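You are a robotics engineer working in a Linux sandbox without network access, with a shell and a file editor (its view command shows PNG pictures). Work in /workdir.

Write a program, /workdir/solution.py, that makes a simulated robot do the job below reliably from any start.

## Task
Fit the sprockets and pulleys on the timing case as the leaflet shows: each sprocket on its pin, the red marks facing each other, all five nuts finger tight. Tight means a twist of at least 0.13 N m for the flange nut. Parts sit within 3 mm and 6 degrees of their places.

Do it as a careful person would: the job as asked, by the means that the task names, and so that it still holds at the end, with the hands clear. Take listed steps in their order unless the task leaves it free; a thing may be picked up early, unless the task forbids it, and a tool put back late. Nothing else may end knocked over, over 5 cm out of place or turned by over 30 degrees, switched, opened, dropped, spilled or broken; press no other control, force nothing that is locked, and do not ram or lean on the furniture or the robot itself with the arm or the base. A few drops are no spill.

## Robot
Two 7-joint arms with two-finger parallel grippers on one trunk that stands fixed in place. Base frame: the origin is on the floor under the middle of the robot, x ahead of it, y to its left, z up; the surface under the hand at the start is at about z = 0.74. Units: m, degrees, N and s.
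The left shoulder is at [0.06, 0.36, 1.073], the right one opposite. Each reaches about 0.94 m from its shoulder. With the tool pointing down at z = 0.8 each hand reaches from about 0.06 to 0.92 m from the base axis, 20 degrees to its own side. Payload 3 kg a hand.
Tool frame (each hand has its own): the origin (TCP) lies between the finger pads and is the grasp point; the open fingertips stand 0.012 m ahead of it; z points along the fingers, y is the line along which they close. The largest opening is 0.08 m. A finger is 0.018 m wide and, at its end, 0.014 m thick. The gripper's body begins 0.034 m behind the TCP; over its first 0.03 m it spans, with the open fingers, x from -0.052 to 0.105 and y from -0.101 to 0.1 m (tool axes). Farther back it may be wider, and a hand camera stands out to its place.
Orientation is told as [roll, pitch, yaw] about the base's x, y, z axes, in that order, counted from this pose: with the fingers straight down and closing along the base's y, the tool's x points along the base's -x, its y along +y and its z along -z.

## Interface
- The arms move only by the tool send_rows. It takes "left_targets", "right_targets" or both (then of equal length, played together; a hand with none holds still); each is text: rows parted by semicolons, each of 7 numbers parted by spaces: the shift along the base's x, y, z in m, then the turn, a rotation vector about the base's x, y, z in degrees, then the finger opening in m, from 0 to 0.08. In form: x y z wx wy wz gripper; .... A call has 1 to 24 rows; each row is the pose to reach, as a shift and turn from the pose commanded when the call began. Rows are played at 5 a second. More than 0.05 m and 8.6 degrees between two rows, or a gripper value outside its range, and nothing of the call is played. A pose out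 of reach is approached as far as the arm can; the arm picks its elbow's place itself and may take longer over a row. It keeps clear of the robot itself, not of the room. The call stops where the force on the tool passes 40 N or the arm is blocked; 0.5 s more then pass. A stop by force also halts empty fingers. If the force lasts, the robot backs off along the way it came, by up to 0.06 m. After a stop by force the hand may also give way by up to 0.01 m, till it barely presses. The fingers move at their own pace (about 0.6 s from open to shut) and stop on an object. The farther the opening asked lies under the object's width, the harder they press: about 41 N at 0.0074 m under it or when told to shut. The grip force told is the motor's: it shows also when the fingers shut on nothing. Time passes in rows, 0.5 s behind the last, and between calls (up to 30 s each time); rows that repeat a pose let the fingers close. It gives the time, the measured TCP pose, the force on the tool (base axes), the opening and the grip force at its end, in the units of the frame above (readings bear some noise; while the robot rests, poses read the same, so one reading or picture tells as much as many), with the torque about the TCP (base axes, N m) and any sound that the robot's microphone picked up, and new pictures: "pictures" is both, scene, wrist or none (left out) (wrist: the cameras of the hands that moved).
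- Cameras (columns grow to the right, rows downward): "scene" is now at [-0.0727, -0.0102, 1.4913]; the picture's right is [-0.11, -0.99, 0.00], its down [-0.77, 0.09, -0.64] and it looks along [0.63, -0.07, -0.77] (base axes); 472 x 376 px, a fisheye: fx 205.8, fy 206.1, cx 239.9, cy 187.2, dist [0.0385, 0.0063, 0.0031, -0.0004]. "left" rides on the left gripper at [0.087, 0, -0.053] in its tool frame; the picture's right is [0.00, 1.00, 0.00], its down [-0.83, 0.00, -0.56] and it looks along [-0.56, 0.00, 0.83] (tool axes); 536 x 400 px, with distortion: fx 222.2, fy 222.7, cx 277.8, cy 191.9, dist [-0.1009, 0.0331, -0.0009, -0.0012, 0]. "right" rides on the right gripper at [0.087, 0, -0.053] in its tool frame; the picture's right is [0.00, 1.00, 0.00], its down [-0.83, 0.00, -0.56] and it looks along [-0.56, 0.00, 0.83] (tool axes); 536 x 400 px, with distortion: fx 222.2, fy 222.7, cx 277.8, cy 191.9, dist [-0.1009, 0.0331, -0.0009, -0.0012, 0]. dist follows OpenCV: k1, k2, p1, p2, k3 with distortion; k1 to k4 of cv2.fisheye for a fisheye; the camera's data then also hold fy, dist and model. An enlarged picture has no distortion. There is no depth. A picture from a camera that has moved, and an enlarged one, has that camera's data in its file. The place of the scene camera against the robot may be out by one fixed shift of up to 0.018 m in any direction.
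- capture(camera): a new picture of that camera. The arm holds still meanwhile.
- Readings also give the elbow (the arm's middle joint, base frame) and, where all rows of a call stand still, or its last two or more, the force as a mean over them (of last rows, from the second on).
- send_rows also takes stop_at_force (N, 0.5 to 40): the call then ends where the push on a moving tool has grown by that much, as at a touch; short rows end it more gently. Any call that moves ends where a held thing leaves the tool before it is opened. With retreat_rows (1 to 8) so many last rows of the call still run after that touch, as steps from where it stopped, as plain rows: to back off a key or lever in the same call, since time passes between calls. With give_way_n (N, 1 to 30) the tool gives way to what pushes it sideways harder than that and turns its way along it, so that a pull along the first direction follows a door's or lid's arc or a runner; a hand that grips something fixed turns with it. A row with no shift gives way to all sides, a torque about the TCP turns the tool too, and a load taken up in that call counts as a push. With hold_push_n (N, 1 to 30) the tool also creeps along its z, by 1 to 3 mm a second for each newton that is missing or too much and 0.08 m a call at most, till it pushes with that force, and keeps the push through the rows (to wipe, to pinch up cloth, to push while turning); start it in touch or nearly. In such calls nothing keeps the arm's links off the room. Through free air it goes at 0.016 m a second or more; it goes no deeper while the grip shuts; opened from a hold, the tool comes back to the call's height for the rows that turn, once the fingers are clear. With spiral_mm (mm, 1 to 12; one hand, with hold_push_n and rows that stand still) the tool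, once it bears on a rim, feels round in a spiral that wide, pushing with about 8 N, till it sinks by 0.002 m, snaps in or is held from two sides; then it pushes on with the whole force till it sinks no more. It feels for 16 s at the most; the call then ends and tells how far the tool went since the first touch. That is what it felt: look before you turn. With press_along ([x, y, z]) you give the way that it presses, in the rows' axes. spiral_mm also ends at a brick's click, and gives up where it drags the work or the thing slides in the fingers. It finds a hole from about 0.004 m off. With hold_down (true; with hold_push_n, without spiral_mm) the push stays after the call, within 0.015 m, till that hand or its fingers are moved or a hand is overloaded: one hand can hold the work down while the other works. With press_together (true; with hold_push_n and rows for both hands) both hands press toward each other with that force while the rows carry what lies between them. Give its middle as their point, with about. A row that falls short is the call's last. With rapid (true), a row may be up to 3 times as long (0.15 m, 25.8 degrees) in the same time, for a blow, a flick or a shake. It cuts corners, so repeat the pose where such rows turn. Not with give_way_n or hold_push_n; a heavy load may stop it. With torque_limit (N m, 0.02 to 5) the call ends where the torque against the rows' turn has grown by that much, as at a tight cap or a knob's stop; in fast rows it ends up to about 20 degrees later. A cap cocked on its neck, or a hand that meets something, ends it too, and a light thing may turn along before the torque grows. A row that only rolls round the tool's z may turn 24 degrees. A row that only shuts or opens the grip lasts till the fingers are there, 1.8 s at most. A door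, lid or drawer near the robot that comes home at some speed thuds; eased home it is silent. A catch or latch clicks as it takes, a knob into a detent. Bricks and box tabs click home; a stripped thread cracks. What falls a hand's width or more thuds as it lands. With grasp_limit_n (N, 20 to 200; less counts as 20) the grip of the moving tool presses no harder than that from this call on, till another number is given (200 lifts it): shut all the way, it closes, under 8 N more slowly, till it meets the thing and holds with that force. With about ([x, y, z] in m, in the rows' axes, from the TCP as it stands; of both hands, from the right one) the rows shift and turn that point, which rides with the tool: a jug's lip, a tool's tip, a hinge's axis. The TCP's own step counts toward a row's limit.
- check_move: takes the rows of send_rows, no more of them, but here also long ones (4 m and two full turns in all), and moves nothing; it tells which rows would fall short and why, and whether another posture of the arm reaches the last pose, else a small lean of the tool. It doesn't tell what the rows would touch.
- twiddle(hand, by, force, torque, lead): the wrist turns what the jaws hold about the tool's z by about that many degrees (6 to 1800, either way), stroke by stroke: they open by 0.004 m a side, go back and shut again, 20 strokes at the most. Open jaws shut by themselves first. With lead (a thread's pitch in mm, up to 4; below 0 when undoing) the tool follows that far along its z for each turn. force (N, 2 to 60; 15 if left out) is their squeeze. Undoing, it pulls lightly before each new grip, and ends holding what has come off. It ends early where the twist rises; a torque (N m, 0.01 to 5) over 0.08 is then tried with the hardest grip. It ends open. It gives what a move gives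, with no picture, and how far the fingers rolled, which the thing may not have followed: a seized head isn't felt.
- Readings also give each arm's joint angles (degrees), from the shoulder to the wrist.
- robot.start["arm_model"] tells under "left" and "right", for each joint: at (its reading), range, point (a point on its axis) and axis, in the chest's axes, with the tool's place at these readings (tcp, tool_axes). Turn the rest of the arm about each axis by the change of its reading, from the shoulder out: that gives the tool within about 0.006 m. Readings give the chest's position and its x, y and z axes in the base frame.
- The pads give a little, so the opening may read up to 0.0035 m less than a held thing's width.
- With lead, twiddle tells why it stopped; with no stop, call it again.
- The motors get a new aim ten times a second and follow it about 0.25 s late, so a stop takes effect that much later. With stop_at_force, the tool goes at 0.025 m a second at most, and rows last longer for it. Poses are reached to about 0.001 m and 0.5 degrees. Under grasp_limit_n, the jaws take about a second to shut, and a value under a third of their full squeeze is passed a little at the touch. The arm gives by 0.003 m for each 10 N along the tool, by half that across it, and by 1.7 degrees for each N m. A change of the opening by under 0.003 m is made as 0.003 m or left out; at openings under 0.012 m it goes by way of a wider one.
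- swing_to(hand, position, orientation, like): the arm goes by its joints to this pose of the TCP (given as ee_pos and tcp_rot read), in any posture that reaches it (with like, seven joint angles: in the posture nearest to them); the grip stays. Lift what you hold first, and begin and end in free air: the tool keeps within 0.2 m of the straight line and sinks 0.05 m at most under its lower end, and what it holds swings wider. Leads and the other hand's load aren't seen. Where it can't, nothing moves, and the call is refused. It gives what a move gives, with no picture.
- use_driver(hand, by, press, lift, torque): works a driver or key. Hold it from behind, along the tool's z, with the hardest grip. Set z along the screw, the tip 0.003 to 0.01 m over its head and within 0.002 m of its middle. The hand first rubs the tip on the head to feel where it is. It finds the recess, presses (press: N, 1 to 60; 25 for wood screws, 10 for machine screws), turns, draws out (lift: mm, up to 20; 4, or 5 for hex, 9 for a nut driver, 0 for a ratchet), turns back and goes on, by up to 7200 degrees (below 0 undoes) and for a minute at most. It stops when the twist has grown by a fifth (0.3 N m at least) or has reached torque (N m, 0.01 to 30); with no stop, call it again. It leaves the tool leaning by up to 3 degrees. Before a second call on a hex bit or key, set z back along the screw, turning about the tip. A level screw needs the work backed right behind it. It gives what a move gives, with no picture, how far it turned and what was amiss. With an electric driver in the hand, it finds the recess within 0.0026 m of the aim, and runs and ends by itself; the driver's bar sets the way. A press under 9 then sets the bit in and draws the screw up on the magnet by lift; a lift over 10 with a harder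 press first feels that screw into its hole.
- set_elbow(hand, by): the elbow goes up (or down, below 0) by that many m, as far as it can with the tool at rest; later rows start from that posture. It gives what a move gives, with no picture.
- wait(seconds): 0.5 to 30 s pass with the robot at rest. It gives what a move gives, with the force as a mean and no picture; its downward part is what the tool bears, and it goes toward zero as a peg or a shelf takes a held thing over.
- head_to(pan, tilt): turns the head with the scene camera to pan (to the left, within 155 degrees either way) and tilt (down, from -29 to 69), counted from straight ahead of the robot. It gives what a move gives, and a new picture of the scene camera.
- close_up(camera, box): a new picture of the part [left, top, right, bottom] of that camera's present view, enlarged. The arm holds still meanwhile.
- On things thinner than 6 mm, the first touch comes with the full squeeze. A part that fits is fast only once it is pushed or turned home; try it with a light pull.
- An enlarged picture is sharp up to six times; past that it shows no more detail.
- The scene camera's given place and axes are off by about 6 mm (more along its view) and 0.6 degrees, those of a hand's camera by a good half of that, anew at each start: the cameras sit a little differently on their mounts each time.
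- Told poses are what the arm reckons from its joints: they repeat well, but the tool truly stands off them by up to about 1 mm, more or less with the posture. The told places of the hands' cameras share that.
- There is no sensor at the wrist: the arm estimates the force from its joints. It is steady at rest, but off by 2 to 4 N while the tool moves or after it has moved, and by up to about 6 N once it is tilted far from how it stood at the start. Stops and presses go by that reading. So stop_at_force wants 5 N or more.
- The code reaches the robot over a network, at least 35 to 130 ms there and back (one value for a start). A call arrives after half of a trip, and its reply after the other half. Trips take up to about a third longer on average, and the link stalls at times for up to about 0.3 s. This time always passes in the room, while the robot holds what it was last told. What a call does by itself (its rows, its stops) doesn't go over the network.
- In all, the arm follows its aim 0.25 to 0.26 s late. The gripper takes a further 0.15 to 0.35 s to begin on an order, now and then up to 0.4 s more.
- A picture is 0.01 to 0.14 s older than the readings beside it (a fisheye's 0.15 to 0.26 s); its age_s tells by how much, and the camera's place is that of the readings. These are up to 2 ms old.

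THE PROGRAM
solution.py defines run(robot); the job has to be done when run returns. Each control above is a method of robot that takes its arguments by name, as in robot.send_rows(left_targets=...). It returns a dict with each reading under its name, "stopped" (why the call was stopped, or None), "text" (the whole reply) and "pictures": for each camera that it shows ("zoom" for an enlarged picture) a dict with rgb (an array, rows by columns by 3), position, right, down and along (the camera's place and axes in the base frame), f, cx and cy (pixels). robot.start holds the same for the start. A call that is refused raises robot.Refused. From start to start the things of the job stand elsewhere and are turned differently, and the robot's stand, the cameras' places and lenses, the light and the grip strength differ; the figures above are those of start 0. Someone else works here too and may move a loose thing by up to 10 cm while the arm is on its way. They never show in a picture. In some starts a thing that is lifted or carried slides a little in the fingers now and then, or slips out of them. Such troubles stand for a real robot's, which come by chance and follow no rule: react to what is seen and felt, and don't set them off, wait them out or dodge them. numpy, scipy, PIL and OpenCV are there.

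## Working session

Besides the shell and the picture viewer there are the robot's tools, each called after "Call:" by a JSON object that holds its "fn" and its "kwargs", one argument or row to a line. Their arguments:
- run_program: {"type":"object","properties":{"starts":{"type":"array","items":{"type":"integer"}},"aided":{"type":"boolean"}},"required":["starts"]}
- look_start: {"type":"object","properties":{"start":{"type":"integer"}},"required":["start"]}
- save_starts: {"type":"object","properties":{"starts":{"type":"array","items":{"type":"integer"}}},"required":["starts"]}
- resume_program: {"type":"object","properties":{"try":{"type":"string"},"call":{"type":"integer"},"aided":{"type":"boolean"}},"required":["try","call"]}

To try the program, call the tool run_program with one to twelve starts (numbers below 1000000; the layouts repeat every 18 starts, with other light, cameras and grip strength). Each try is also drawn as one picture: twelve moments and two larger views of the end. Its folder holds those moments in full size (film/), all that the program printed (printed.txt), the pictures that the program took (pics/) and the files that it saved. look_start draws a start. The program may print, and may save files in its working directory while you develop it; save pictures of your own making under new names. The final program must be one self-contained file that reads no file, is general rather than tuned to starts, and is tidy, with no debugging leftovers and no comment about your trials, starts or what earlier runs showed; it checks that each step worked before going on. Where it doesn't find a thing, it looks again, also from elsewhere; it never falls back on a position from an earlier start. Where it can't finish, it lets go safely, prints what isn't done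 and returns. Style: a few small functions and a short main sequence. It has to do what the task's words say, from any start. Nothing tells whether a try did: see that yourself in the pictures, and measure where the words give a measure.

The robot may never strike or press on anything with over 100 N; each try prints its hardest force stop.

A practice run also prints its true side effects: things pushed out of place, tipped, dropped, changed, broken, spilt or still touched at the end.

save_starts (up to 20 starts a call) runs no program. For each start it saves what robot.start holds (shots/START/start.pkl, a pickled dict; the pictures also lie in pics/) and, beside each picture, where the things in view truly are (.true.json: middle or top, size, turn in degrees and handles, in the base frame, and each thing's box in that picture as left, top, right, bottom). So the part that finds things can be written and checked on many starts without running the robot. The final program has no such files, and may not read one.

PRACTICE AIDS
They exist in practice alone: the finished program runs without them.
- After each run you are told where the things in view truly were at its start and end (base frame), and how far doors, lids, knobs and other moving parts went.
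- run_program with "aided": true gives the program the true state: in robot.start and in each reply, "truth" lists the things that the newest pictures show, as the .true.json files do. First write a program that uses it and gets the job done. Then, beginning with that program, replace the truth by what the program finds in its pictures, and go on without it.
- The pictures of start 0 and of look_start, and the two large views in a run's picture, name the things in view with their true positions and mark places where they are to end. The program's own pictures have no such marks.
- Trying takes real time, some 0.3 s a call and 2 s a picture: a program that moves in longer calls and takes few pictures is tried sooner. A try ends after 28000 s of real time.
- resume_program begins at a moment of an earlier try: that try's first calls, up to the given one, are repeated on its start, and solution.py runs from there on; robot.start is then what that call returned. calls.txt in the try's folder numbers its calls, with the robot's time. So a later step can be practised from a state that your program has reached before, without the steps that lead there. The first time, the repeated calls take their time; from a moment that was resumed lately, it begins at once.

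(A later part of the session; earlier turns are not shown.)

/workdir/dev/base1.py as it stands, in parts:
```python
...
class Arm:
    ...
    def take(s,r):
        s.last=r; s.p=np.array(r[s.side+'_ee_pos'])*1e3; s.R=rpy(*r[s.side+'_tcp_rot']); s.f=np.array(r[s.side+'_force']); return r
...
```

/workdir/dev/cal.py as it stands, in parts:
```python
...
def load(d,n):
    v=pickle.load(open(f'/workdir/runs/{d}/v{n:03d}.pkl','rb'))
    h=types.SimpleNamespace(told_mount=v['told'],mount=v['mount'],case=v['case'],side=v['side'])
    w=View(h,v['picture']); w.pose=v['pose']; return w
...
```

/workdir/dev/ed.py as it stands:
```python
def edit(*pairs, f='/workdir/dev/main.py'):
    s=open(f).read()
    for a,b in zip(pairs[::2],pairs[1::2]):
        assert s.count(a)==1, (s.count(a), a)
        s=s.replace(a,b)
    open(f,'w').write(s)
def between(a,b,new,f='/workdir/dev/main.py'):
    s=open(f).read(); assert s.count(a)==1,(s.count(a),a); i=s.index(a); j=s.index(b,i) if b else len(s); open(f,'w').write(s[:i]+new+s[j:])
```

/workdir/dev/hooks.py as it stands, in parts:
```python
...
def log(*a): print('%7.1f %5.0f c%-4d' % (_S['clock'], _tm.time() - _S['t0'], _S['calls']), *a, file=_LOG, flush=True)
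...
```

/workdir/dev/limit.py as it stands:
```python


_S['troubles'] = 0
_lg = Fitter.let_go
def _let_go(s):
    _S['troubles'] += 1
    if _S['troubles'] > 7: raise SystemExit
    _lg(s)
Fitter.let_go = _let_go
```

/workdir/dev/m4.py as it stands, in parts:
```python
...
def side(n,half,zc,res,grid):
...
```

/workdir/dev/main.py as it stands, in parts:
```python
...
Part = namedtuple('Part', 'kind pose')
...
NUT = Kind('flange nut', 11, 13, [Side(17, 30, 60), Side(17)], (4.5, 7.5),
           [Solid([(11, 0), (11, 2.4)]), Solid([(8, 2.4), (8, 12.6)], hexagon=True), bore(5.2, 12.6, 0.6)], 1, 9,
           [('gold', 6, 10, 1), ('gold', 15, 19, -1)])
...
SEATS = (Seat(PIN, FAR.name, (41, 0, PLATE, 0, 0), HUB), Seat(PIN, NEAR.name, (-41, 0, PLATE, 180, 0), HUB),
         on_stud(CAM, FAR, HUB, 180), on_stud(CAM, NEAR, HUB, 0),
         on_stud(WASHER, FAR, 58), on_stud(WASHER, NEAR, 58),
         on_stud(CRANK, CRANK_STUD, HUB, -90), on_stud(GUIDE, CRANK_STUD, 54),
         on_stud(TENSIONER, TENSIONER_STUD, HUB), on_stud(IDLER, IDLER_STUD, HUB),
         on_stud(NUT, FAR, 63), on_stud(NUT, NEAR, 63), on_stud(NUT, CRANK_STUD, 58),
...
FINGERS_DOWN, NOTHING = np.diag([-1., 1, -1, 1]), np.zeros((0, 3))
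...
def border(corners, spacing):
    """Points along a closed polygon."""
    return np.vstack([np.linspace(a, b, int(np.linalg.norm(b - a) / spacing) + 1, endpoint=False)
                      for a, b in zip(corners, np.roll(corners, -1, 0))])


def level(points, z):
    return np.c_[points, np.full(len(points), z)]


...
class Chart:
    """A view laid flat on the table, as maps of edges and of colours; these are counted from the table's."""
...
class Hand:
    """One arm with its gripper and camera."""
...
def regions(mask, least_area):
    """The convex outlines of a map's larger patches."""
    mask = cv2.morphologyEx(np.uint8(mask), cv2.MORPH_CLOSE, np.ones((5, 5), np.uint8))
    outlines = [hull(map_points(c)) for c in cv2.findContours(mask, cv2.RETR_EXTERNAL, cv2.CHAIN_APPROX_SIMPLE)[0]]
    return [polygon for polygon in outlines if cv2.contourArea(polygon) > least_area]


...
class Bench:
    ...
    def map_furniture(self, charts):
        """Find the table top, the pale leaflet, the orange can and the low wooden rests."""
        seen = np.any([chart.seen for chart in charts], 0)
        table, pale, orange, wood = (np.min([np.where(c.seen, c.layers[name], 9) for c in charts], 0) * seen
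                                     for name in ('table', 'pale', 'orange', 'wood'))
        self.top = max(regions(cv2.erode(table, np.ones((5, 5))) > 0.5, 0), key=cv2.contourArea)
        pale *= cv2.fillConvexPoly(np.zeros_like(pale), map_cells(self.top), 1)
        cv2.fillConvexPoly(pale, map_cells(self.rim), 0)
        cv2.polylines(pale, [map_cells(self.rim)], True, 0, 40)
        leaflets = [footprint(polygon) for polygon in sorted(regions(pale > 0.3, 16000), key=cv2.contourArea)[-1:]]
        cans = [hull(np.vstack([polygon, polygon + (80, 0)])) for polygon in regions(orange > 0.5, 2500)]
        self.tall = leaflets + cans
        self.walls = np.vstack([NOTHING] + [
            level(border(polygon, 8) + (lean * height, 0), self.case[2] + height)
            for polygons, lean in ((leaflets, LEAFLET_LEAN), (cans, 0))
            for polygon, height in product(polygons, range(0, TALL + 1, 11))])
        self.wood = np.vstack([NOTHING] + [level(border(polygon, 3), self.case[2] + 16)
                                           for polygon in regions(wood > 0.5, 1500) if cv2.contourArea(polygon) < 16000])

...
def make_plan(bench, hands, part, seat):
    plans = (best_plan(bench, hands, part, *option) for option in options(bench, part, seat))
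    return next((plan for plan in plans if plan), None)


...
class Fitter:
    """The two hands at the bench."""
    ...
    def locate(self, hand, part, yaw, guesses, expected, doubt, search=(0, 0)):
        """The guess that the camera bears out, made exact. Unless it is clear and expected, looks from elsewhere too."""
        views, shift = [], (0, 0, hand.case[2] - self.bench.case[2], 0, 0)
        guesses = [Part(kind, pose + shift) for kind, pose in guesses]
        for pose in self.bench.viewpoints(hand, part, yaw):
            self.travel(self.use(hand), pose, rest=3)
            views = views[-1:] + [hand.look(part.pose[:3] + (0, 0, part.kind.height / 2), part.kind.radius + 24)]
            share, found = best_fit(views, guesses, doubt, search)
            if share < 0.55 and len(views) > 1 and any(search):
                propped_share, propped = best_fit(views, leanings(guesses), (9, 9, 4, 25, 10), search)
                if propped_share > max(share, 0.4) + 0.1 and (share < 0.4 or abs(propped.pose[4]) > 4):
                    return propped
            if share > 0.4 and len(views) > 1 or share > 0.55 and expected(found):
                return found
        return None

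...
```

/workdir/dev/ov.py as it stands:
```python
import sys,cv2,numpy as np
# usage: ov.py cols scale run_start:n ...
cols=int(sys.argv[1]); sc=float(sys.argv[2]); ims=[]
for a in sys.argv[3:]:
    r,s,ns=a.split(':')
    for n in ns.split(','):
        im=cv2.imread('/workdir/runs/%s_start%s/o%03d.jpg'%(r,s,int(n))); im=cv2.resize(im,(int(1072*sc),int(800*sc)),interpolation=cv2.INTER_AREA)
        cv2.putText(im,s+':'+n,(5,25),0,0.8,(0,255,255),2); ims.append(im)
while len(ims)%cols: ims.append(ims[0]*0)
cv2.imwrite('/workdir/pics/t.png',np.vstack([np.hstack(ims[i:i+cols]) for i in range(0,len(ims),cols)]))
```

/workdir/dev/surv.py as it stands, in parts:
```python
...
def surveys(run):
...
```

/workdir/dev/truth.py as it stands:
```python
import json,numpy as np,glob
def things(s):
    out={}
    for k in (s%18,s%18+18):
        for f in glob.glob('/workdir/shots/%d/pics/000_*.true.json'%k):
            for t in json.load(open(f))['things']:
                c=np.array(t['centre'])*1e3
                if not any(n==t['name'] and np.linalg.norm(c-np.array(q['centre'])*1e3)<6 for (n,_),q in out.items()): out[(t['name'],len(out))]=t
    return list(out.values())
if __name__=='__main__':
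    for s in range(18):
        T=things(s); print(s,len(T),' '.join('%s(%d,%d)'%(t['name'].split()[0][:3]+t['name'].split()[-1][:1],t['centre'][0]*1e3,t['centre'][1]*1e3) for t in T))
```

```bash
cd /workdir/dev; python3 - <<'E'
from ed import *
edit('''"""The guess that the camera bears out, made exact. Unless it is clear and expected, looks from elsewhere too."""''',
'''"""The guess that the camera bears out, made exact. If it is faint or unexpected, looks from elsewhere too."""''',
'''        self.wood = np.vstack([NOTHING] + [level(border(polygon, 3), self.case[2] + 16)
                                           for polygon in regions(wood > 0.5, 1500) if cv2.contourArea(polygon) < 16000])''',
'''        rests = [polygon for polygon in regions(wood > 0.5, 1500) if cv2.contourArea(polygon) < 16000]
        self.wood = np.vstack([NOTHING] + [level(border(polygon, 3), self.case[2] + 16) for polygon in rests])''')
E
awk 'length>120{print FILENAME":"FNR": "length}' main.py; cat short.py short0.py drop.py
cat > twoview.py <<'E'


_loc = Fitter.locate
def _locate(s, hand, part, yaw, guesses, expected, doubt, search=(0, 0)):
    return _loc(s, hand, part, yaw, guesses, expected if any(search) else (lambda p: False), doubt, search)
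Fitter.locate = _locate
E
./build.sh limit.py short.py twoview.py
```

```text
_tighten = Fitter.tighten
def _short(self, hand):
    if len(self.bench.fitted) == 14: return _tighten(self, hand)
    hand.load = None
    hand.read(self.robot.twiddle(hand=hand.side, by=60, lead=PITCH, torque=TWIST))
    hand.aim, hand.jaws = hand.tool, hand.opening
Fitter.tighten = _short
_home = Fitter.is_home
Fitter.is_home = lambda s, part, seat: _home(s, part, seat) or seat.kind is NUT


def _short(self, hand):
    hand.load = None
    hand.read(self.robot.twiddle(hand=hand.side, by=60, lead=PITCH, torque=TWIST))
    hand.aim, hand.jaws = hand.tool, hand.opening
Fitter.tighten = _short
_home = Fitter.is_home
Fitter.is_home = lambda s, part, seat: _home(s, part, seat) or seat.kind is NUT


_ins = Fitter.insert; _dropped = set(); _rng = np.random.default_rng()
def _insert(s, plan):
    key = SEATS.index(plan.seat)
    if key not in _dropped and _rng.random() < 0.6:
        _dropped.add(key); hand = plan.hand; s.approached = plan.seat
        goal = at_height(holding(np.r_[chain(hand.case, plan.seat.pose)[:3], plan.goal[3:]], hand.load[1]), TRAVEL)
        f = max(0, _rng.uniform(-0.4, 1)); at = hand.pose + f * (goal - hand.pose); at[4] = _rng.uniform(-30, 30) if plan.seat.kind is NUT else _rng.uniform(-6, 6)
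        s.travel(hand, at); log('DROP', plan.seat.kind.name, hand.pose, 'f %.2f' % f)
        hand.set_jaws(min(80, hand.opening + 8)); hand.load = None
        s.robot.wait(seconds=2); hand.look(hand.pose[:3] * (1, 1, 0) + (0, 0, 750), 400)
        raise Trouble('dropped on purpose')
    _dropped.add(key)
    return _ins(s, plan)
Fitter.insert = _insert
_lg = Fitter.let_go
def _let_go(s):
    _S['troubles'] += 1
    if _S['troubles'] > 3: _lg(s); raise KeyError
    _lg(s)
Fitter.let_go = _let_go
def experiment(robot):
    fitter = Fitter(robot)
    fitter.prepare()
    for seat in SEATS:
        _S['troubles'] = 0
        if seat.kind not in (PIN, CAM): fitter.approached = seat; log('NEGATIVE', seat.kind.name, fitter.inspect(seat) is not None); fitter.approached = None
        try: fitter.fit(seat)
        except (Trouble, KeyError):
            log('SKIPPED', seat.kind.name)
            if seat.kind is not NUT: return
```

Call:
{"fn": "run_program", "kwargs": {
  "starts": [23,24,29,35,36,37],
  "aided": true
}}

```text
start 23: the program ran to its end; ended at 902 s after 421 calls; force stops 1, the hardest at 40 N; side effects: none; picture: runs/029_start23/film.png
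truly, at the start (base frame, m): drive pin middle [0.447, 0.073, 0.752], turned 99.0 degrees; cam sprocket middle [0.529, 0.22, 0.755], turned -13.0 degrees; sprocket washer middle [0.668, 0.382, 0.756], turned -101.0 degrees; drive pin middle [0.655, 0.166, 0.752], turned -2.0 degrees; cam sprocket middle [0.809, 0.388, 0.755], turned 31.0 degrees; sprocket washer middle [0.657, 0.327, 0.756], turned -101.0 degrees; crank sprocket middle [0.544, -0.201, 0.753], turned -141.0 degrees; belt guide middle [0.706, -0.422, 0.756], turned -118.0 degrees; idler pulley middle [0.673, -0.283, 0.753], turned -6.0 degrees; tensioner pulley middle [0.682, -0.198, 0.753], turned 173.0 degrees; flange nut middle [0.454, -0.124, 0.746], turned 50.0 degrees; flange nut middle [0.415, -0.373, 0.746], turned 95.0 degrees; flange nut middle [0.619, -0.506, 0.746], turned -67.0 degrees; flange nut middle [0.806, -0.336, 0.746], turned -175.0 degrees; flange nut middle [0.807, -0.239, 0.746], turned -111.0 degrees; timing leaflet middle [0.871, 0.02, 0.873], turned -92.0 degrees
truly, at the end (base frame, m): cam sprocket middle [0.667, 0.063, 0.783], turned 178.0 degrees; sprocket washer middle [0.553, 0.062, 0.8], turned -133.0 degrees; drive pin middle [0.651, 0.063, 0.768], turned 16.0 degrees; cam sprocket middle [0.553, 0.063, 0.783], turned -2.0 degrees; sprocket washer middle [0.667, 0.063, 0.8], turned -169.0 degrees; crank sprocket middle [0.61, -0.162, 0.781], turned -87.0 degrees; belt guide middle [0.61, -0.163, 0.796], turned -97.0 degrees; idler pulley middle [0.676, -0.067, 0.781], turned 21.0 degrees; tensioner pulley middle [0.544, -0.054, 0.781], turned -109.0 degrees; flange nut middle [0.667, 0.063, 0.818], turned 0.0 degrees; flange nut middle [0.544, -0.054, 0.809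], turned 60.0 degrees; flange nut middle [0.676, -0.067, 0.801], turned -69.0 degrees; flange nut middle [0.61, -0.162, 0.813], turned 110.0 degrees; flange nut middle [0.553, 0.063, 0.818], turned 179.0 degrees; pin rack middle [0.55, 0.345, 0.748], turned -90.0 degrees

start 24: the program ran to its end; ended at 994 s after 468 calls; force stops 0; side effects: none; picture: runs/029_start24/film.png
truly, at the start (base frame, m): drive pin middle [0.688, 0.13, 0.744], turned 93.0 degrees; cam sprocket middle [0.508, 0.147, 0.755], turned -146.0 degrees; sprocket washer middle [0.686, 0.385, 0.756], turned -92.0 degrees; drive pin middle [0.383, 0.185, 0.752], turned 152.0 degrees; cam sprocket middle [0.711, 0.241, 0.755], turned -91.0 degrees; sprocket washer middle [0.684, 0.329, 0.756], turned -92.0 degrees; crank sprocket middle [0.582, -0.327, 0.753], turned 123.0 degrees; belt guide middle [0.85, -0.342, 0.756], turned -115.0 degrees; idler pulley middle [0.679, -0.551, 0.753], turned 164.0 degrees; tensioner pulley middle [0.581, -0.22, 0.753], turned 100.0 degrees; flange nut middle [0.541, -0.086, 0.746], turned -138.0 degrees; flange nut middle [0.608, -0.451, 0.746], turned -157.0 degrees; flange nut middle [0.78, -0.16, 0.746], turned -86.0 degrees; flange nut middle [0.706, -0.281, 0.746], turned 107.0 degrees; flange nut middle [0.8, -0.071, 0.746], turned 7.0 degrees; pin rack middle [0.6, 0.345, 0.748], turned -90.0 degrees
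truly, at the end (base frame, m): drive pin middle [0.701, 0.063, 0.768], turned -61.0 degrees; cam sprocket middle [0.603, 0.063, 0.783], turned -2.0 degrees; sprocket washer middle [0.603, 0.062, 0.8], turned -122.0 degrees; drive pin middle [0.619, 0.063, 0.768], turned -84.0 degrees; cam sprocket middle [0.717, 0.063, 0.783], turned -179.0 degrees; sprocket washer middle [0.716, 0.062, 0.8], turned -62.0 degrees; crank sprocket middle [0.66, -0.162, 0.781], turned -87.0 degrees; belt guide middle [0.659, -0.162, 0.796], turned -154.0 degrees; idler pulley middle [0.726, -0.067, 0.781], turned -156.0 degrees; tensioner pulley middle [0.594, -0.054, 0.781], turned 100.0 degrees; flange nut middle [0.603, 0.063, 0.818], turned -61.0 degrees; flange nut middle [0.726, -0.067, 0.801], turned -127.0 degrees; flange nut middle [0.717, 0.063, 0.818], turned -121.0 degrees; flange nut middle [0.66, -0.162, 0.813], turned -10.0 degrees; flange nut middle [0.594, -0.054, 0.809], turned -11.0 degrees

start 29: the program ran to its end; ended at 1104 s after 514 calls; force stops 0; side effects: none; picture: runs/029_start29/film.png
truly, at the start (base frame, m): drive pin middle [0.658, 0.36, 0.752], turned -158.0 degrees; cam sprocket middle [0.357, 0.282, 0.755], turned -58.0 degrees; sprocket washer middle [0.668, 0.508, 0.756], turned -69.0 degrees; drive pin middle [0.751, 0.254, 0.752], turned 175.0 degrees; cam sprocket middle [0.577, 0.314, 0.755], turned -97.0 degrees; sprocket washer middle [0.687, 0.456, 0.756], turned -69.0 degrees; crank sprocket middle [0.529, -0.063, 0.753], turned 20.0 degrees; belt guide middle [0.715, -0.25, 0.756], turned -102.0 degrees; idler pulley middle [0.62, -0.226, 0.753], turned -111.0 degrees; tensioner pulley middle [0.383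, -0.133, 0.753], turned -155.0 degrees; flange nut middle [0.41, -0.029, 0.746], turned -169.0 degrees; flange nut middle [0.546, -0.284, 0.746], turned 89.0 degrees; flange nut middle [0.748, -0.349, 0.746], turned -127.0 degrees; flange nut middle [0.651, -0.145, 0.746], turned 7.0 degrees; flange nut middle [0.908, -0.189, 0.746], turned -133.0 degrees; timing leaflet middle [0.879, 0.063, 0.873], turned -91.0 degrees
truly, at the end (base frame, m): drive pin middle [0.569, 0.163, 0.768], turned 16.0 degrees; cam sprocket middle [0.553, 0.163, 0.783], turned 1.0 degrees; sprocket washer middle [0.553, 0.162, 0.8], turned -94.0 degrees; drive pin middle [0.651, 0.163, 0.768], turned -173.0 degrees; cam sprocket middle [0.667, 0.163, 0.783], turned -178.0 degrees; sprocket washer middle [0.667, 0.163, 0.8], turned -49.0 degrees; crank sprocket middle [0.61, -0.062, 0.781], turned -89.0 degrees; belt guide middle [0.611, -0.062, 0.796], turned -83.0 degrees; idler pulley middle [0.676, 0.033, 0.781], turned -94.0 degrees; tensioner pulley middle [0.544, 0.046, 0.781], turned -151.0 degrees; flange nut middle [0.61, -0.062, 0.813], turned 59.0 degrees; flange nut middle [0.544, 0.046, 0.809], turned -169.0 degrees; flange nut middle [0.667, 0.163, 0.818], turned -50.0 degrees; flange nut middle [0.676, 0.033, 0.801], turned -119.0 degrees; pin rack middle [0.55, 0.445, 0.748], turned -90.0 degrees
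sprocket washer at the near cam stud: the left hand was stopped: stopped in row 5 (left hand): the held thing left the tool; the commanded pose is now the measured one
idler pulley at the idler stud: the fingers met something on the way down
flange nut at the idler stud: none can be gripped where it is

start 35: the program ran to its end; ended at 975 s after 456 calls; force stops 0; side effects: none; picture: runs/029_start35/film.png
truly, at the start (base frame, m): drive pin middle [0.612, 0.426, 0.752], turned -122.0 degrees; cam sprocket middle [0.473, 0.224, 0.755], turned 90.0 degrees; sprocket washer middle [0.745, 0.414, 0.756], turned -96.0 degrees; drive pin middle [0.74, 0.533, 0.752], turned -93.0 degrees; cam sprocket middle [0.7, 0.227, 0.755], turned -56.0 degrees; sprocket washer middle [0.739, 0.359, 0.756], turned -96.0 degrees; crank sprocket middle [0.631, -0.221, 0.753], turned -13.0 degrees; belt guide middle [0.729, -0.387, 0.756], turned -95.0 degrees; idler pulley middle [0.543, -0.353, 0.753], turned 67.0 degrees; tensioner pulley middle [0.912, -0.291, 0.753], turned -59.0 degrees; flange nut middle [0.689, -0.158, 0.746], turned 175.0 degrees; flange nut middle [0.492, -0.091, 0.746], turned -162.0 degrees; flange nut middle [0.724, -0.494, 0.746], turned 120.0 degrees; flange nut middle [0.731, 0.002, 0.746], turned 77.0 degrees; flange nut middle [0.61, -0.312, 0.746], turned -87.0 degrees; guide rest middle [0.729, -0.387, 0.747], turned -95.0 degrees
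truly, at the end (base frame, m): drive pin middle [0.651, 0.113, 0.768], turned -124.0 degrees; cam sprocket middle [0.553, 0.113, 0.783], turned 2.0 degrees; sprocket washer middle [0.554, 0.113, 0.8], turned -126.0 degrees; drive pin middle [0.569, 0.113, 0.768], turned 79.0 degrees; cam sprocket middle [0.667, 0.113, 0.783], turned -178.0 degrees; sprocket washer middle [0.667, 0.113, 0.8], turned -165.0 degrees; crank sprocket middle [0.61, -0.112, 0.781], turned -88.0 degrees; belt guide middle [0.61, -0.112, 0.796], turned -75.0 degrees; idler pulley middle [0.676, -0.017, 0.781], turned 97.0 degrees; tensioner pulley middle [0.544, -0.004, 0.781], turned -11.0 degrees; flange nut middle [0.553, 0.113, 0.818], turned 19.0 degrees; flange nut middle [0.667, 0.113, 0.818], turned 130.0 degrees; flange nut middle [0.676, -0.017, 0.801], turned -180.0 degrees; flange nut middle [0.61, -0.112, 0.813], turned 50.0 degrees; flange nut middle [0.544, -0.004, 0.809], turned -110.0 degrees; pin rack middle [0.55, 0.395, 0.748], turned -90.0 degrees
tensioner pulley at the tensioner stud: the right hand was stopped: stopped in row 11 (right hand): the held thing left the tool; the commanded pose is now the measured one

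start 36: the program ran to its end; ended at 854 s after 421 calls; force stops 1, the hardest at 40 N; side effects: none; picture: runs/029_start36/film.png
truly, at the start (base frame, m): drive pin middle [0.781, 0.14, 0.752], turned 49.0 degrees; cam sprocket middle [0.53, 0.13, 0.755], turned -122.0 degrees; sprocket washer middle [0.718, 0.338, 0.756], turned -86.0 degrees; drive pin middle [0.671, 0.192, 0.752], turned -4.0 degrees; cam sprocket middle [0.846, 0.302, 0.755], turned 172.0 degrees; sprocket washer middle [0.722, 0.283, 0.756], turned -86.0 degrees; crank sprocket middle [0.7, -0.605, 0.753], turned -149.0 degrees; belt guide middle [0.936, -0.398, 0.756], turned -80.0 degrees; idler pulley middle [0.565, -0.293, 0.753], turned 177.0 degrees; tensioner pulley middle [0.812, -0.184, 0.753], turned -157.0 degrees; flange nut middle [0.746, -0.351, 0.746], turned 149.0 degrees; flange nut middle [0.649, -0.434, 0.746], turned -80.0 degrees; flange nut middle [0.765, -0.528, 0.746], turned -156.0 degrees; flange nut middle [0.843, -0.382, 0.746], turned 30.0 degrees; flange nut middle [0.637, -0.347, 0.746], turned -135.0 degrees
truly, at the end (base frame, m): cam sprocket middle [0.767, 0.013, 0.783], turned -177.0 degrees; sprocket washer middle [0.653, 0.014, 0.8], turned -116.0 degrees; drive pin middle [0.669, 0.013, 0.768], turned -166.0 degrees; cam sprocket middle [0.653, 0.013, 0.783], turned -1.0 degrees; sprocket washer middle [0.768, 0.013, 0.8], turned -56.0 degrees; crank sprocket middle [0.71, -0.212, 0.781], turned -88.0 degrees; belt guide middle [0.71, -0.213, 0.796], turned -135.0 degrees; idler pulley middle [0.776, -0.117, 0.781], turned -174.0 degrees; tensioner pulley middle [0.644, -0.104, 0.781], turned -97.0 degrees;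 flange nut middle [0.767, 0.013, 0.818], turned 119.0 degrees; flange nut middle [0.644, -0.104, 0.809], turned -130.0 degrees; flange nut middle [0.776, -0.117, 0.801], turned -128.0 degrees; flange nut middle [0.71, -0.212, 0.813], turned -21.0 degrees; flange nut middle [0.653, 0.013, 0.818], turned 180.0 degrees

start 37: the program ran to its end; ended at 832 s after 406 calls; force stops 0; side effects: none; picture: runs/029_start37/film.png
truly, at the start (base frame, m): drive pin middle [0.62, 0.517, 0.752], turned 141.0 degrees; cam sprocket middle [0.44, 0.337, 0.755], turned -178.0 degrees; sprocket washer middle [0.642, 0.384, 0.756], turned -67.0 degrees; drive pin middle [0.732, 0.048, 0.752], turned 96.0 degrees; cam sprocket middle [0.672, 0.198, 0.755], turned 90.0 degrees; sprocket washer middle [0.664, 0.333, 0.756], turned -67.0 degrees; crank sprocket middle [0.449, -0.454, 0.753], turned 7.0 degrees; belt guide middle [0.681, -0.448, 0.756], turned -124.0 degrees; idler pulley middle [0.581, -0.349, 0.753], turned -89.0 degrees; tensioner pulley middle [0.386, -0.036, 0.753], turned -54.0 degrees; flange nut middle [0.718, -0.565, 0.746], turned 177.0 degrees; flange nut middle [0.694, -0.146, 0.746], turned -64.0 degrees; flange nut middle [0.772, -0.302, 0.746], turned -5.0 degrees; flange nut middle [0.653, -0.264, 0.746], turned -2.0 degrees; flange nut middle [0.462, -0.079, 0.746], turned -55.0 degrees; pin rack middle [0.55, 0.345, 0.748], turned -90.0 degrees
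truly, at the end (base frame, m): drive pin middle [0.569, 0.063, 0.768], turned -54.0 degrees; cam sprocket middle [0.553, 0.063, 0.783], turned 1.0 degrees; sprocket washer middle [0.554, 0.063, 0.8], turned -97.0 degrees; cam sprocket middle [0.667, 0.063, 0.783], turned 178.0 degrees; sprocket washer middle [0.667, 0.062, 0.8], turned -68.0 degrees; crank sprocket middle [0.61, -0.162, 0.781], turned -88.0 degrees; belt guide middle [0.61, -0.162, 0.796], turned -94.0 degrees; idler pulley middle [0.676, -0.067, 0.781], turned -70.0 degrees; tensioner pulley middle [0.544, -0.054, 0.781], turned -44.0 degrees; flange nut middle [0.676, -0.067, 0.801], turned -130.0 degrees; flange nut middle [0.667, 0.063, 0.818], turned -60.0 degrees; flange nut middle [0.544, -0.054, 0.809], turned 60.0 degrees; flange nut middle [0.61, -0.162, 0.813], turned -10.0 degrees; flange nut middle [0.553, 0.063, 0.818], turned -110.0 degrees; pin rack middle [0.55, 0.345, 0.748], turned -90.0 degrees
```

```bash
cd /workdir/dev; cat > home.py <<'E'
import glob,re,collections,sys,numpy as np
d=collections.defaultdict(list)
for f in sorted(sum((glob.glob('/workdir/runs/%s_start*/log.txt'%r) for r in sys.argv[1:]),[])):
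    kind=None; fresh=False
    for l in open(f):
        m=re.search(r' seen (\S+) (\S+).*share (\S+)',l)
        if m: kind=m[2]; share=float(m[3]); n=m[1]
        m=re.search(r'IS_HOME (True|False) \[([^\]]*)\]',l)
        if m:
            v=np.array(m[2].split(),float); d[kind].append((v[2],(v[3]+180)%360-180,share,f.split('/')[3]+':'+n))
for k,v in d.items():
    z=np.array([a[0] for a in v]); print(k,len(z),'z',np.sort(z).round(1)[[0,1,len(z)//2,-2,-1]],'share',np.sort([a[2] for a in v])[[0,1,len(z)//2,-1]],[a[3] for a in v if a[2]<.5])
    if k in('cam','crank'): print('   yaw',np.sort([a[1] for a in v]).round(1))
    if k=='flang': print('   ',np.sort(z).round(1))
E
python3 home.py 029; grep -c "LOCATE False" ../runs/029_start*/log.txt; grep -h "40 N" ../runs/029_start*/log.txt ../runs/028_start*/log.txt | cut -c1-260; python3 story.py 029 29 | tail -32 | cut -c1-230
```

```text
drive 12 z [0.1 0.2 0.4 1.4 2.9] share [0.54 0.56 0.59 0.64] []
cam 12 z [-0.6 -0.6 -0.4 -0.2  3. ] share [0.78 0.78 0.83 0.87] []
   yaw [-2.  -1.9 -1.7 -0.1 -0.1  0.8  0.9  1.2  1.8  1.9  2.5  2.8]
sproc 12 z [-0.2 -0.1  0.   0.4  0.4] share [0.66 0.68 0.7  0.74] []
crank 6 z [-0.4 -0.3  0.1  0.6  1.5] share [0.65 0.66 0.76 0.79] []
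   yaw [0.4 0.6 0.9 1.9 2.6 3.8]
belt 6 z [-2.  -0.2  0.2  1.   2. ] share [0.57 0.73 0.78 0.79] []
tensi 6 z [-0.7 -0.   0.6  1.3  2. ] share [0.47 0.79 0.82 0.85] ['029_start29:v067,v068']
idler 6 z [-1.7  0.2  0.5  1.3  2.7] share [0.51 0.76 0.78 0.82] []
flang 30 z [ 0.3  0.6  9.1 10.2 11.3] share [0.48 0.52 0.62 0.67] ['029_start29:v099,v100']
    [ 0.3  0.6  0.7  1.   1.1  1.6  6.8  7.1  8.4  8.5  8.6  8.9  8.9  8.9
  9.   9.1  9.1  9.1  9.2  9.3  9.3  9.3  9.3  9.4  9.5  9.7  9.8 10.
 10.2 11.3]
../runs/029_start23/log.txt:0
../runs/029_start24/log.txt:0
../runs/029_start29/log.txt:1
../runs/029_start35/log.txt:0
../runs/029_start36/log.txt:0
../runs/029_start37/log.txt:0
  146.6   189 c78        send r 2 [569.7  64.6 782.4] [-0.1, -0.1, -179.8] F [0.0, 0.6, 2.0] T 0.03 g7.0 {'hold_push_n': 8, 'spiral_mm': 3} STOP stopped in row 2 (right hand): the force on the tool passed its limit at 40 N (the readings are from after the stop
  717.1  1174 c373       twid r 1 [ 775.3 -115.9  814.1] [-0.5, 0.7, 87.5] F [-0.3, -0.5, -0.8] T 0.1 g16.5 {'hand': 'right', 'by': 720, 'force': 45, 'torque': 0.25, 'lead': 1.5} STOP the force on the tool passed its limit at 40 N (the readings are from after 
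  146.0   206 c77        send r 2 [570.3  64.7 782.4] [0.0, 0.0, -179.5] F [0.8, -0.7, 1.3] T 0.13 g7.0 {'hold_push_n': 8, 'spiral_mm': 3} STOP stopped in row 2 (right hand): the force on the tool passed its limit at 40 N (the readings are from after the stop)
c47 FIND (747,-343) (650,-144) (902,-188) (408,-29) (543,-280)
c151 TROUBLE in attempt the left hand was stopped: stopped in row 5 (left h
c178 FIND (748,-342) (409,-28) (901,-195) (648,-143) (544,-280)
c271 TROUBLE in attempt the fingers met something on the way down
c292 FIND (649,-142) (746,-344) (408,-29) (899,-190) (541,-282)
c319   seen v083 lie0 [651, -146, 741, 67, 0] 0.59
c319 far cam lie 0 [650 -145 740 67 0] left (17, 9) take [0 0 16 -90 0]  [666 162 802 70 0] True
c342   seen v087 lie0 [411, -28, 738, 16, 0] 0.66
c342 near cam lie 0 [410 -28 738 15 0] right (17, 9) take [0 0 16 30 0]  [552 162 802 20 0] True
c347 truth nut [410 -28 747] -166 tilt 0
c363   seen v091 lie0 [546, -283, 738, 32, 0] 0.66
c363 crank lie 0 [545 -282 738 31 0] right (17, 9) take [0 0 16 -30 0]  [610 -62 797 60 0] True
c367 truth nut [546 -282 747] 91 tilt 0
c383   seen v095 lie0 [908, -188, 738, 44, 0] 0.66
c385   seen v096 lie0 [748, -347, 738, 113, 0] 0.60
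c385 tensioner lie 0 [748 -347 738 112 0] right (17, 9) take [0 0 16 -90 0]  [544 45 793 130 0] True
c389 truth nut [748 -347 747] -127 tilt 0
c408   seen v101 lie0 [908, -188, 738, 50, 0] 0.70
c408 TROUBLE in attempt none can be gripped where it is
c429 FIND (901,-188)
c432   seen v110 lie0 [908, -188, 738, 48, 0] 0.67
c432 idler lie 0 [908 -188 738 47 0] right (17, 9) take [-6 27 19 20 -32]  [410 -20 739 70 0] False
c445 truth nut [410 -20 746] -120 tilt 0
c448   seen v111 lie0 [410, -19, 738, -5, 0] 0.67
c451   seen v112 lie0 [410, -20, 741, 1, 0] 0.56
c451 idler lie 0 [409 -20 740 0 0] left (17, 9) take [0 0 16 -30 0]  [676 32 793 0 0] True
```

```bash
cd /workdir/dev; grep -h "FIND_PARTS" ../runs/029_start29/log.txt ../runs/028_start29/log.txt | sed 's/.*tall/tall/' ; grep -h "CHOOSE flange.*\[90" ../runs/*_start29/log.txt ../runs/*_start11/log.txt | cut -c1-200; python3 ov.py 2 0.8 029:29:101,110; python3 - <<'E'
import cv2,pickle,numpy as np
a=cv2.imread('/workdir/pics/t.png')
ims=[pickle.load(open('/workdir/runs/029_start29/v%03d.pkl'%n,'rb')) for n in range(102,110)]
ims=[cv2.resize(v['picture']['rgb'][::-1,::-1,::-1],(a.shape[1]//2,a.shape[0])) for v in ims if v['side']=='right' and v['pose'][0]>600]
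cv2.imwrite('/workdir/pics/t.png',np.vstack([a,np.hstack(ims)[:,:a.shape[1]]]))
E
```

```text
tall [(array([ 785., -145.], dtype=float32), array([992., 272.], dtype=float32)), (array([ 830., -554.], dtype=float32), array([ 996., -412.], dtype=float32))]
tall [(array([ 784., -147.], dtype=float32), array([991., 272.], dtype=float32)), (array([ 829., -555.], dtype=float32), array([1006., -411.], dtype=float32))]
tall [(array([ 780., -180.], dtype=float32), array([988., 273.], dtype=float32)), (array([ 830., -546.], dtype=float32), array([ 994., -411.], dtype=float32))]
tall [(array([ 782., -148.], dtype=float32), array([989., 273.], dtype=float32)), (array([ 830., -554.], dtype=float32), array([ 998., -411.], dtype=float32))]
tall [(array([ 786., -143.], dtype=float32), array([991., 272.], dtype=float32)), (array([ 831., -554.], dtype=float32), array([ 996., -412.], dtype=float32))]
tall [(array([ 783., -147.], dtype=float32), array([991., 271.], dtype=float32)), (array([ 829., -555.], dtype=float32), array([1005., -412.], dtype=float32))]
tall [(array([ 781., -148.], dtype=float32), array([988., 273.], dtype=float32)), (array([ 831., -546.], dtype=float32), array([ 994., -411.], dtype=float32))]
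```

View /workdir/pics/t.png

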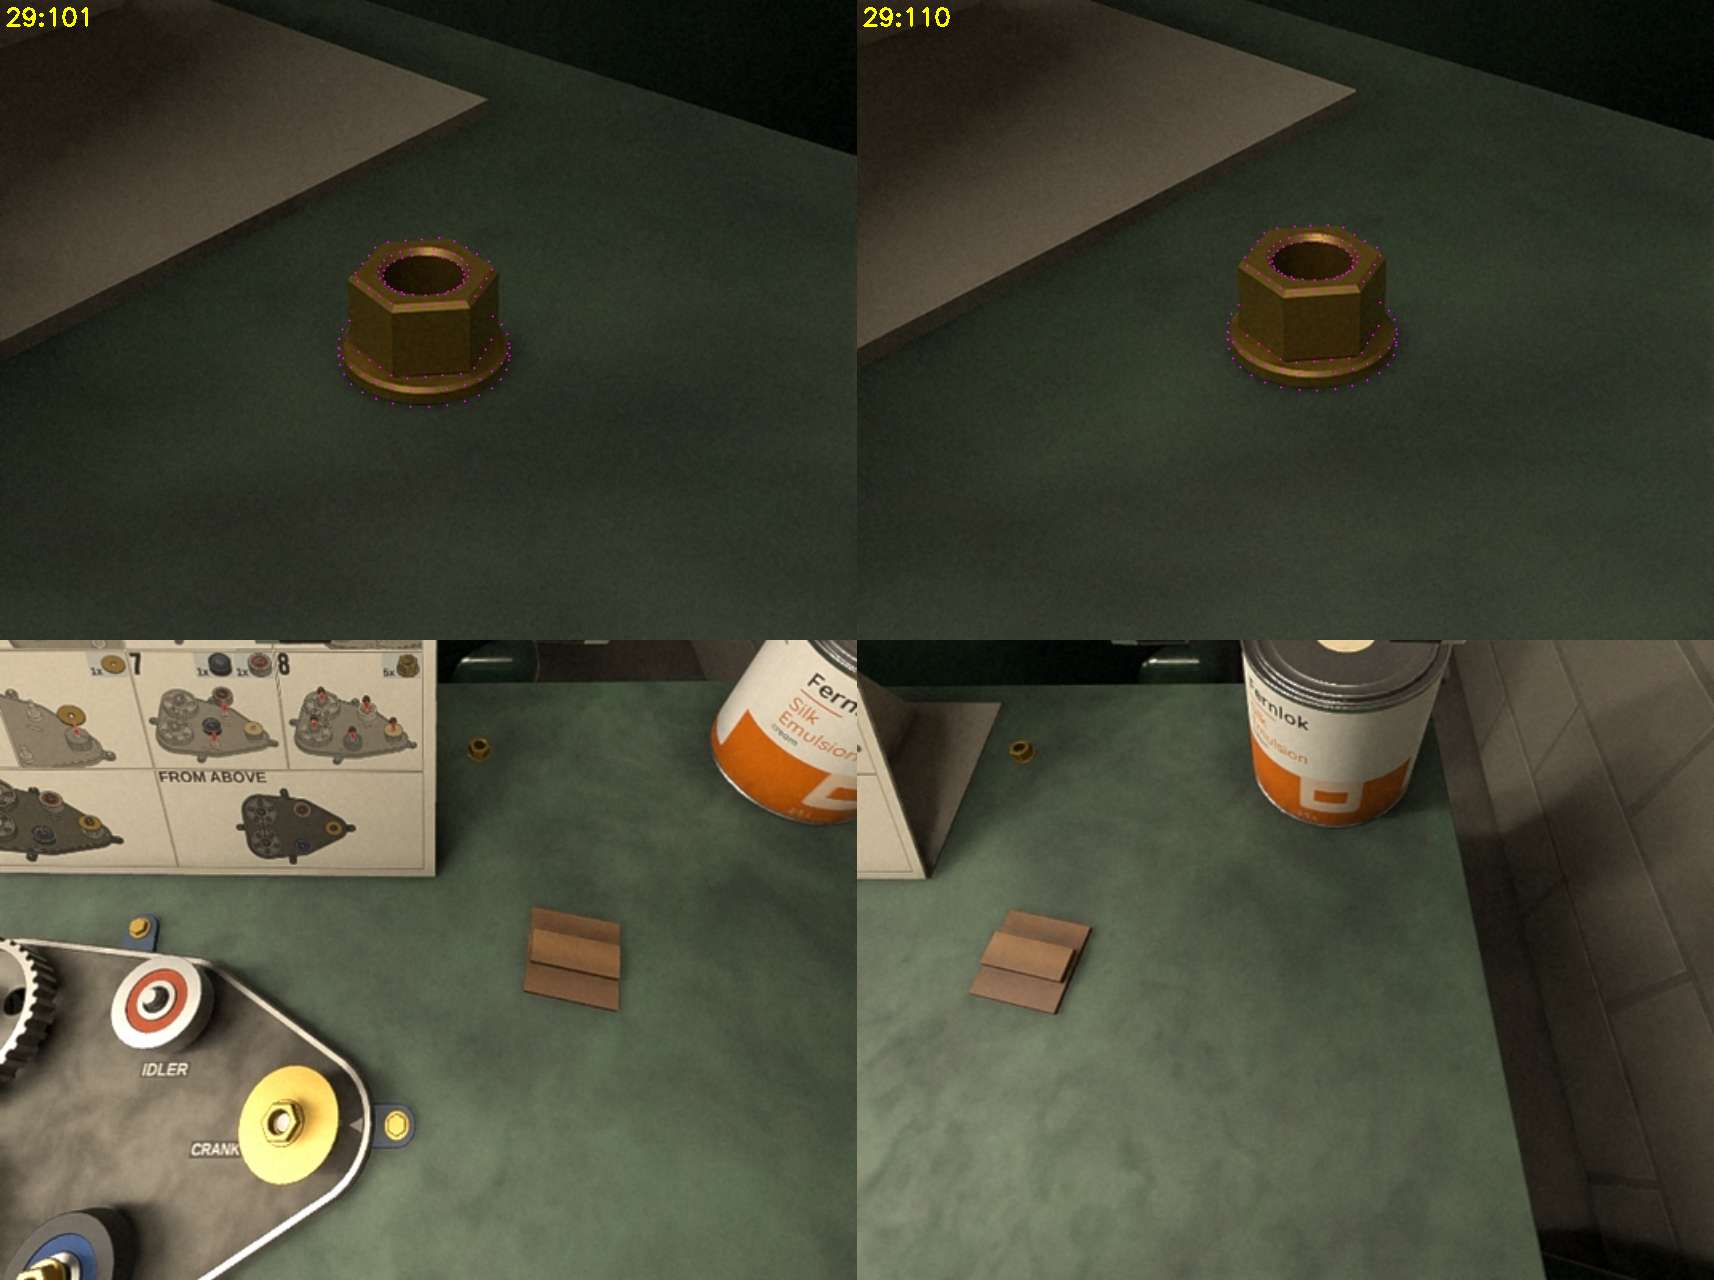

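```bash
cd /workdir/dev; cat fp.py; sed -n 1,40p off5.py; grep -h "CHOOSE flange.*\[ *90" ../runs/*_start29/log.txt ../runs/*_start11/log.txt | cut -c1-200
```

```text
# offline find_parts on logged surveys, against the logged truth of nuts
import sys,re; from surv import *
for run in sys.argv[1:]:
    L=open('/workdir/runs/%s/log.txt'%run).read().split('\n'); fitted=[]; F=[]
    for l in L:
        m=re.search(r'IS_HOME (\w+)',l)
        if 'ATTEMPT' in l: last=l.split('ATTEMPT ')[1]
        if m and (m[1]=='True' or 'nut' in last): fitted+=[s for s in SEATS if '%s->%s'%(s.kind.name,s.where)==last and s not in fitted]
        if 'FIND_PARTS' in l: F.append((l.split()[2],list(fitted)))
    for (B,G),(c,f) in zip(surveys(run),F):
        if len(f)<10: continue
        B.fitted=f; C=[Chart(v) for v in G]; B.map_furniture(C); B.find_parts(C)
        S=[(v-B.doubt(NUT,p,e),p) for ch in C for v,p,e in B.sightings(ch,NUT)]
        print(run,c,len(f),' '.join('(%.0f,%.0f)'%tuple(p.pose[:2]) for p in B.loose),'| dish',' '.join('%.2f(%.0f,%.0f)'%(v,*p[:2]) for v,p in S if v>0.2 and p[2]>780),flush=True)
from off1 import *
ims=[]
for s in map(int,sys.argv[2:]):
    F,V=setup(s); B=F.bench; B.case=find_case(V); C=[Chart(v) for v in V]; B.map_furniture(C)
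    seen = np.any([chart.seen for chart in C], 0)
    pale=np.min([np.where(c.seen, c.layers['pale'], 9) for c in C], 0) * seen
    p=B.tall[0]; print(s,p.min(0),p.max(0),np.ptp(p[:,1]))
    im=np.dstack([(pale*160+80).clip(0,255)]*3).astype('u1'); im[pale>0.3,0]=0
    for p in B.tall: cv2.polylines(im,[map_cells(p)],True,(255,0,255),1)
    ims.append(im[340:,150:900][::-1,::-1])
cv2.imwrite(sys.argv[1],np.vstack(ims))
 1658.6  2049 c583  CHOOSE flange nut->idler lie 0 [ 908.3  -188.05  738.33   48.21    0.  ] right (17, 9) take [ -6.93  27.    19.45  20.   -32.  ] put [ -6.93  19.45 -32.  ] goal [410.   -20.   739.
  829.3  1280 c432  CHOOSE flange nut->idler lie 0 [ 908.05 -188.    738.2    47.8     0.  ] right (17, 9) take [ -6.93  27.    19.45  20.   -32.  ] put [ -6.93  19.45 -32.  ] goal [410.   -20.   739.
  499.8   630 c286  CHOOSE flange nut->tensioner lie 0 [ 908.96 -188.96  739.57   45.69    0.  ] right (17, 9) take [ -7.53  27.    22.5   20.   -36.  ] put [ -7.53  22.5  -36.  ] goal [410.   -20.   
```

```bash
cd /workdir/dev; cat surv.py off1.py; cat > margin.py <<'E'
import sys,pickle,types,time; from surv import *
run='029_start29'
B,G=list(surveys(run))[-1]
start=pickle.load(open('/workdir/shots/29/start.pkl','rb')); robot=types.SimpleNamespace(start=start)
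hands=[Hand(robot,s) for s in('left','right')]
C=[Chart(v) for v in G]; B.map_furniture(C); B.fitted=list(SEATS[:14]); print(B.tall[0])
w0=B.walls.copy()
for dy in (0,4,8,12,16,20,28):
  B.walls=w0-np.array([0,1,0])*dy*(w0[:,1:2]>-300); out=[]
  for yaw in (44,46,48,50,52):
    p=Part(NUT,np.array([908.,-188,738.5,yaw,0])); B.loose=[p]; t=time.time()
    plan=make_plan(B,hands,p,SEATS[14]); out.append('-' if plan is None else '%s w%d'%(plan.grip.take.round(),plan.grip.side.width))
  print(dy,out,'%.1fs'%(time.time()-t),flush=True)
E
python3 margin.py
```

```text
import sys,glob,pickle,re; from main import *
import main
np.set_printoptions(precision=0,suppress=True,linewidth=220)
class H: pass
def load(f,hands):
    d=pickle.load(open(f,'rb')); h=hands.setdefault(d['side'],H()); h.side=d['side']; h.told_mount=d['told']; h.mount=d['mount']; h.case=d['case']
    v=View(h,d['picture']); v.pose=d['pose']; v.n=int(f[-7:-4]); return v
def surveys(run):
    hands={}; V=[load(f,hands) for f in sorted(glob.glob('/workdir/runs/%s/v*.pkl'%run))]
    O=[v for v in V if v.pose[2]>1080]
    for i in range(0,len(O)-7,8):
        G=O[i:i+8]
        for own in (G[:4],G[4:]):
            maps=[v.from_above() for v in own]
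            own[0].hand.table_tint=np.median(np.vstack([tint(image)[seen & (abs(MAP_Y) < 500)] for image, seen in maps]), 0)
        B=Bench(); B.case=np.mean([h.case for h in hands.values()],0)
        yield B,G
if __name__=='__main__':
    reg=main.regions; out=[]
    def regions(mask,least):
        r=reg(mask,min(least,3000))
        if least==16000: out.append([(int(cv2.contourArea(p)),int(np.ptp(p[:,1])),int(p[:,0].min())) for p in r])
        return [p for p in r if cv2.contourArea(p)>least]
    main.regions=regions
    for run in sys.argv[1:]:
        for B,G in surveys(run):
            B.map_furniture([Chart(v) for v in G]); print(run,G[0].n,G[0].pose[:2],out[-1],len(B.tall),flush=True)
import sys,time,pickle; from main import *
from truth import things
np.set_printoptions(precision=1,suppress=True,linewidth=220)
class R: pass
def setup(s):
    r=R(); r.start=pickle.load(open('../shots/%d/start.pkl'%s,'rb')); F=Fitter(r); V=[]
    for k in range(8):
        p=pickle.load(open('../runs/011_start%d/s%d.pkl'%(s,k),'rb')); h=F.hands[k//4]; h.pose=np.r_[p['tcp']*1e3,0,0]; V.append(View(h,p))
    for h,own in zip(F.hands,(V[:4],V[4:])):
        maps=[v.from_above(TABLE) for v in own]
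        h.table_tint=np.median(np.vstack([tint(image)[seen & (abs(MAP_Y) < 500)] for image, seen in maps]), 0)
    return F,V
if __name__=='__main__':
  for s in map(int,sys.argv[1:]):
    t0=time.time(); F,V=setup(s); F.bench.case=find_case(V); t1=time.time(); F.survey(V); t2=time.time(); T=things(s)
    err=[min(np.hypot(*(np.array(t['centre'][:2])*1e3-p.pose[:2])) for t in T if t['name']==p.kind.name) for p in F.bench.loose]
    print(s,F.bench.case,len(err),np.array(err),'t %.1f %.1f'%(t1-t0,t2-t1))
    out=[]; B=F.bench
    for i,p in enumerate(B.loose):
        q=min((t for t in T if t['name']==p.kind.name),key=lambda t:np.hypot(*(np.array(t['centre'][:2])*1e3-p.pose[:2])))
        B.loose[i]=Part(LYING_PIN if q['tilt']>45 else p.kind,np.r_[np.array(q['centre'][:2])*1e3,p.pose[2],3 if q['tilt']>45 else q['yaw'],0])
    for seat in SEATS:
        goal=chain(B.case,seat.pose); part=min((p for p in B.loose if p.kind.name==seat.kind.name),key=lambda p:np.hypot(*(p.pose-goal)[:2]))
        o=seat.kind.name[:5]+':'
        for k in range(5):
            pl=make_plan(B,F.hands,part,seat)
            if pl is None: o+='FAIL(%d,%d)'%tuple(part.pose[:2]); break
            o+='%s%s%d/%d'%(pl.hand.side[0],'' if pl.seat else '*w%d,t%d>%d,'%(pl.grip.side.width,pl.grip.take[4],pl.grip.put[4]),holding(part.pose,pl.grip.take)[3],holding(pl.goal,pl.grip.put)[3])+'v%d'%len(B.viewpoints(pl.hand,part,0))
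            if pl.seat: break
            new=Part(PIN if pl.grip.take[4]!=pl.grip.put[4] else part.kind,pl.goal); o+='(%d,%d) '%tuple(pl.goal[:2])
            B.loose=[new if p is part else p for p in B.loose]; part=new
        out.append(o)
        B.loose=[p for p in B.loose if p is not part]; B.fitted.append(seat)
    print('   ',' '.join(out),'t %.1f'%(time.time()-t2))
[[ 989.  269.]
 [ 789.  273.]
 [ 782. -145.]
 [ 981. -148.]]
0 ['-', '-', '[ -7.  27.  19.  20. -32.] w17', '[ -7.  27.  22.  20. -32.] w17', '-'] 4.3s
4 ['-', '-', '[ -7.  27.  19.  20. -32.] w17', '[ -7.  27.  22.  20. -32.] w17', '-'] 4.3s
8 ['-', '-', '-', '-', '-'] 4.5s
12 ['-', '-', '-', '-', '-'] 4.3s
16 ['-', '-', '-', '-', '-'] 4.4s
20 ['-', '-', '-', '-', '-'] 4.2s
28 ['-', '-', '-', '-', '-'] 4.4s
```

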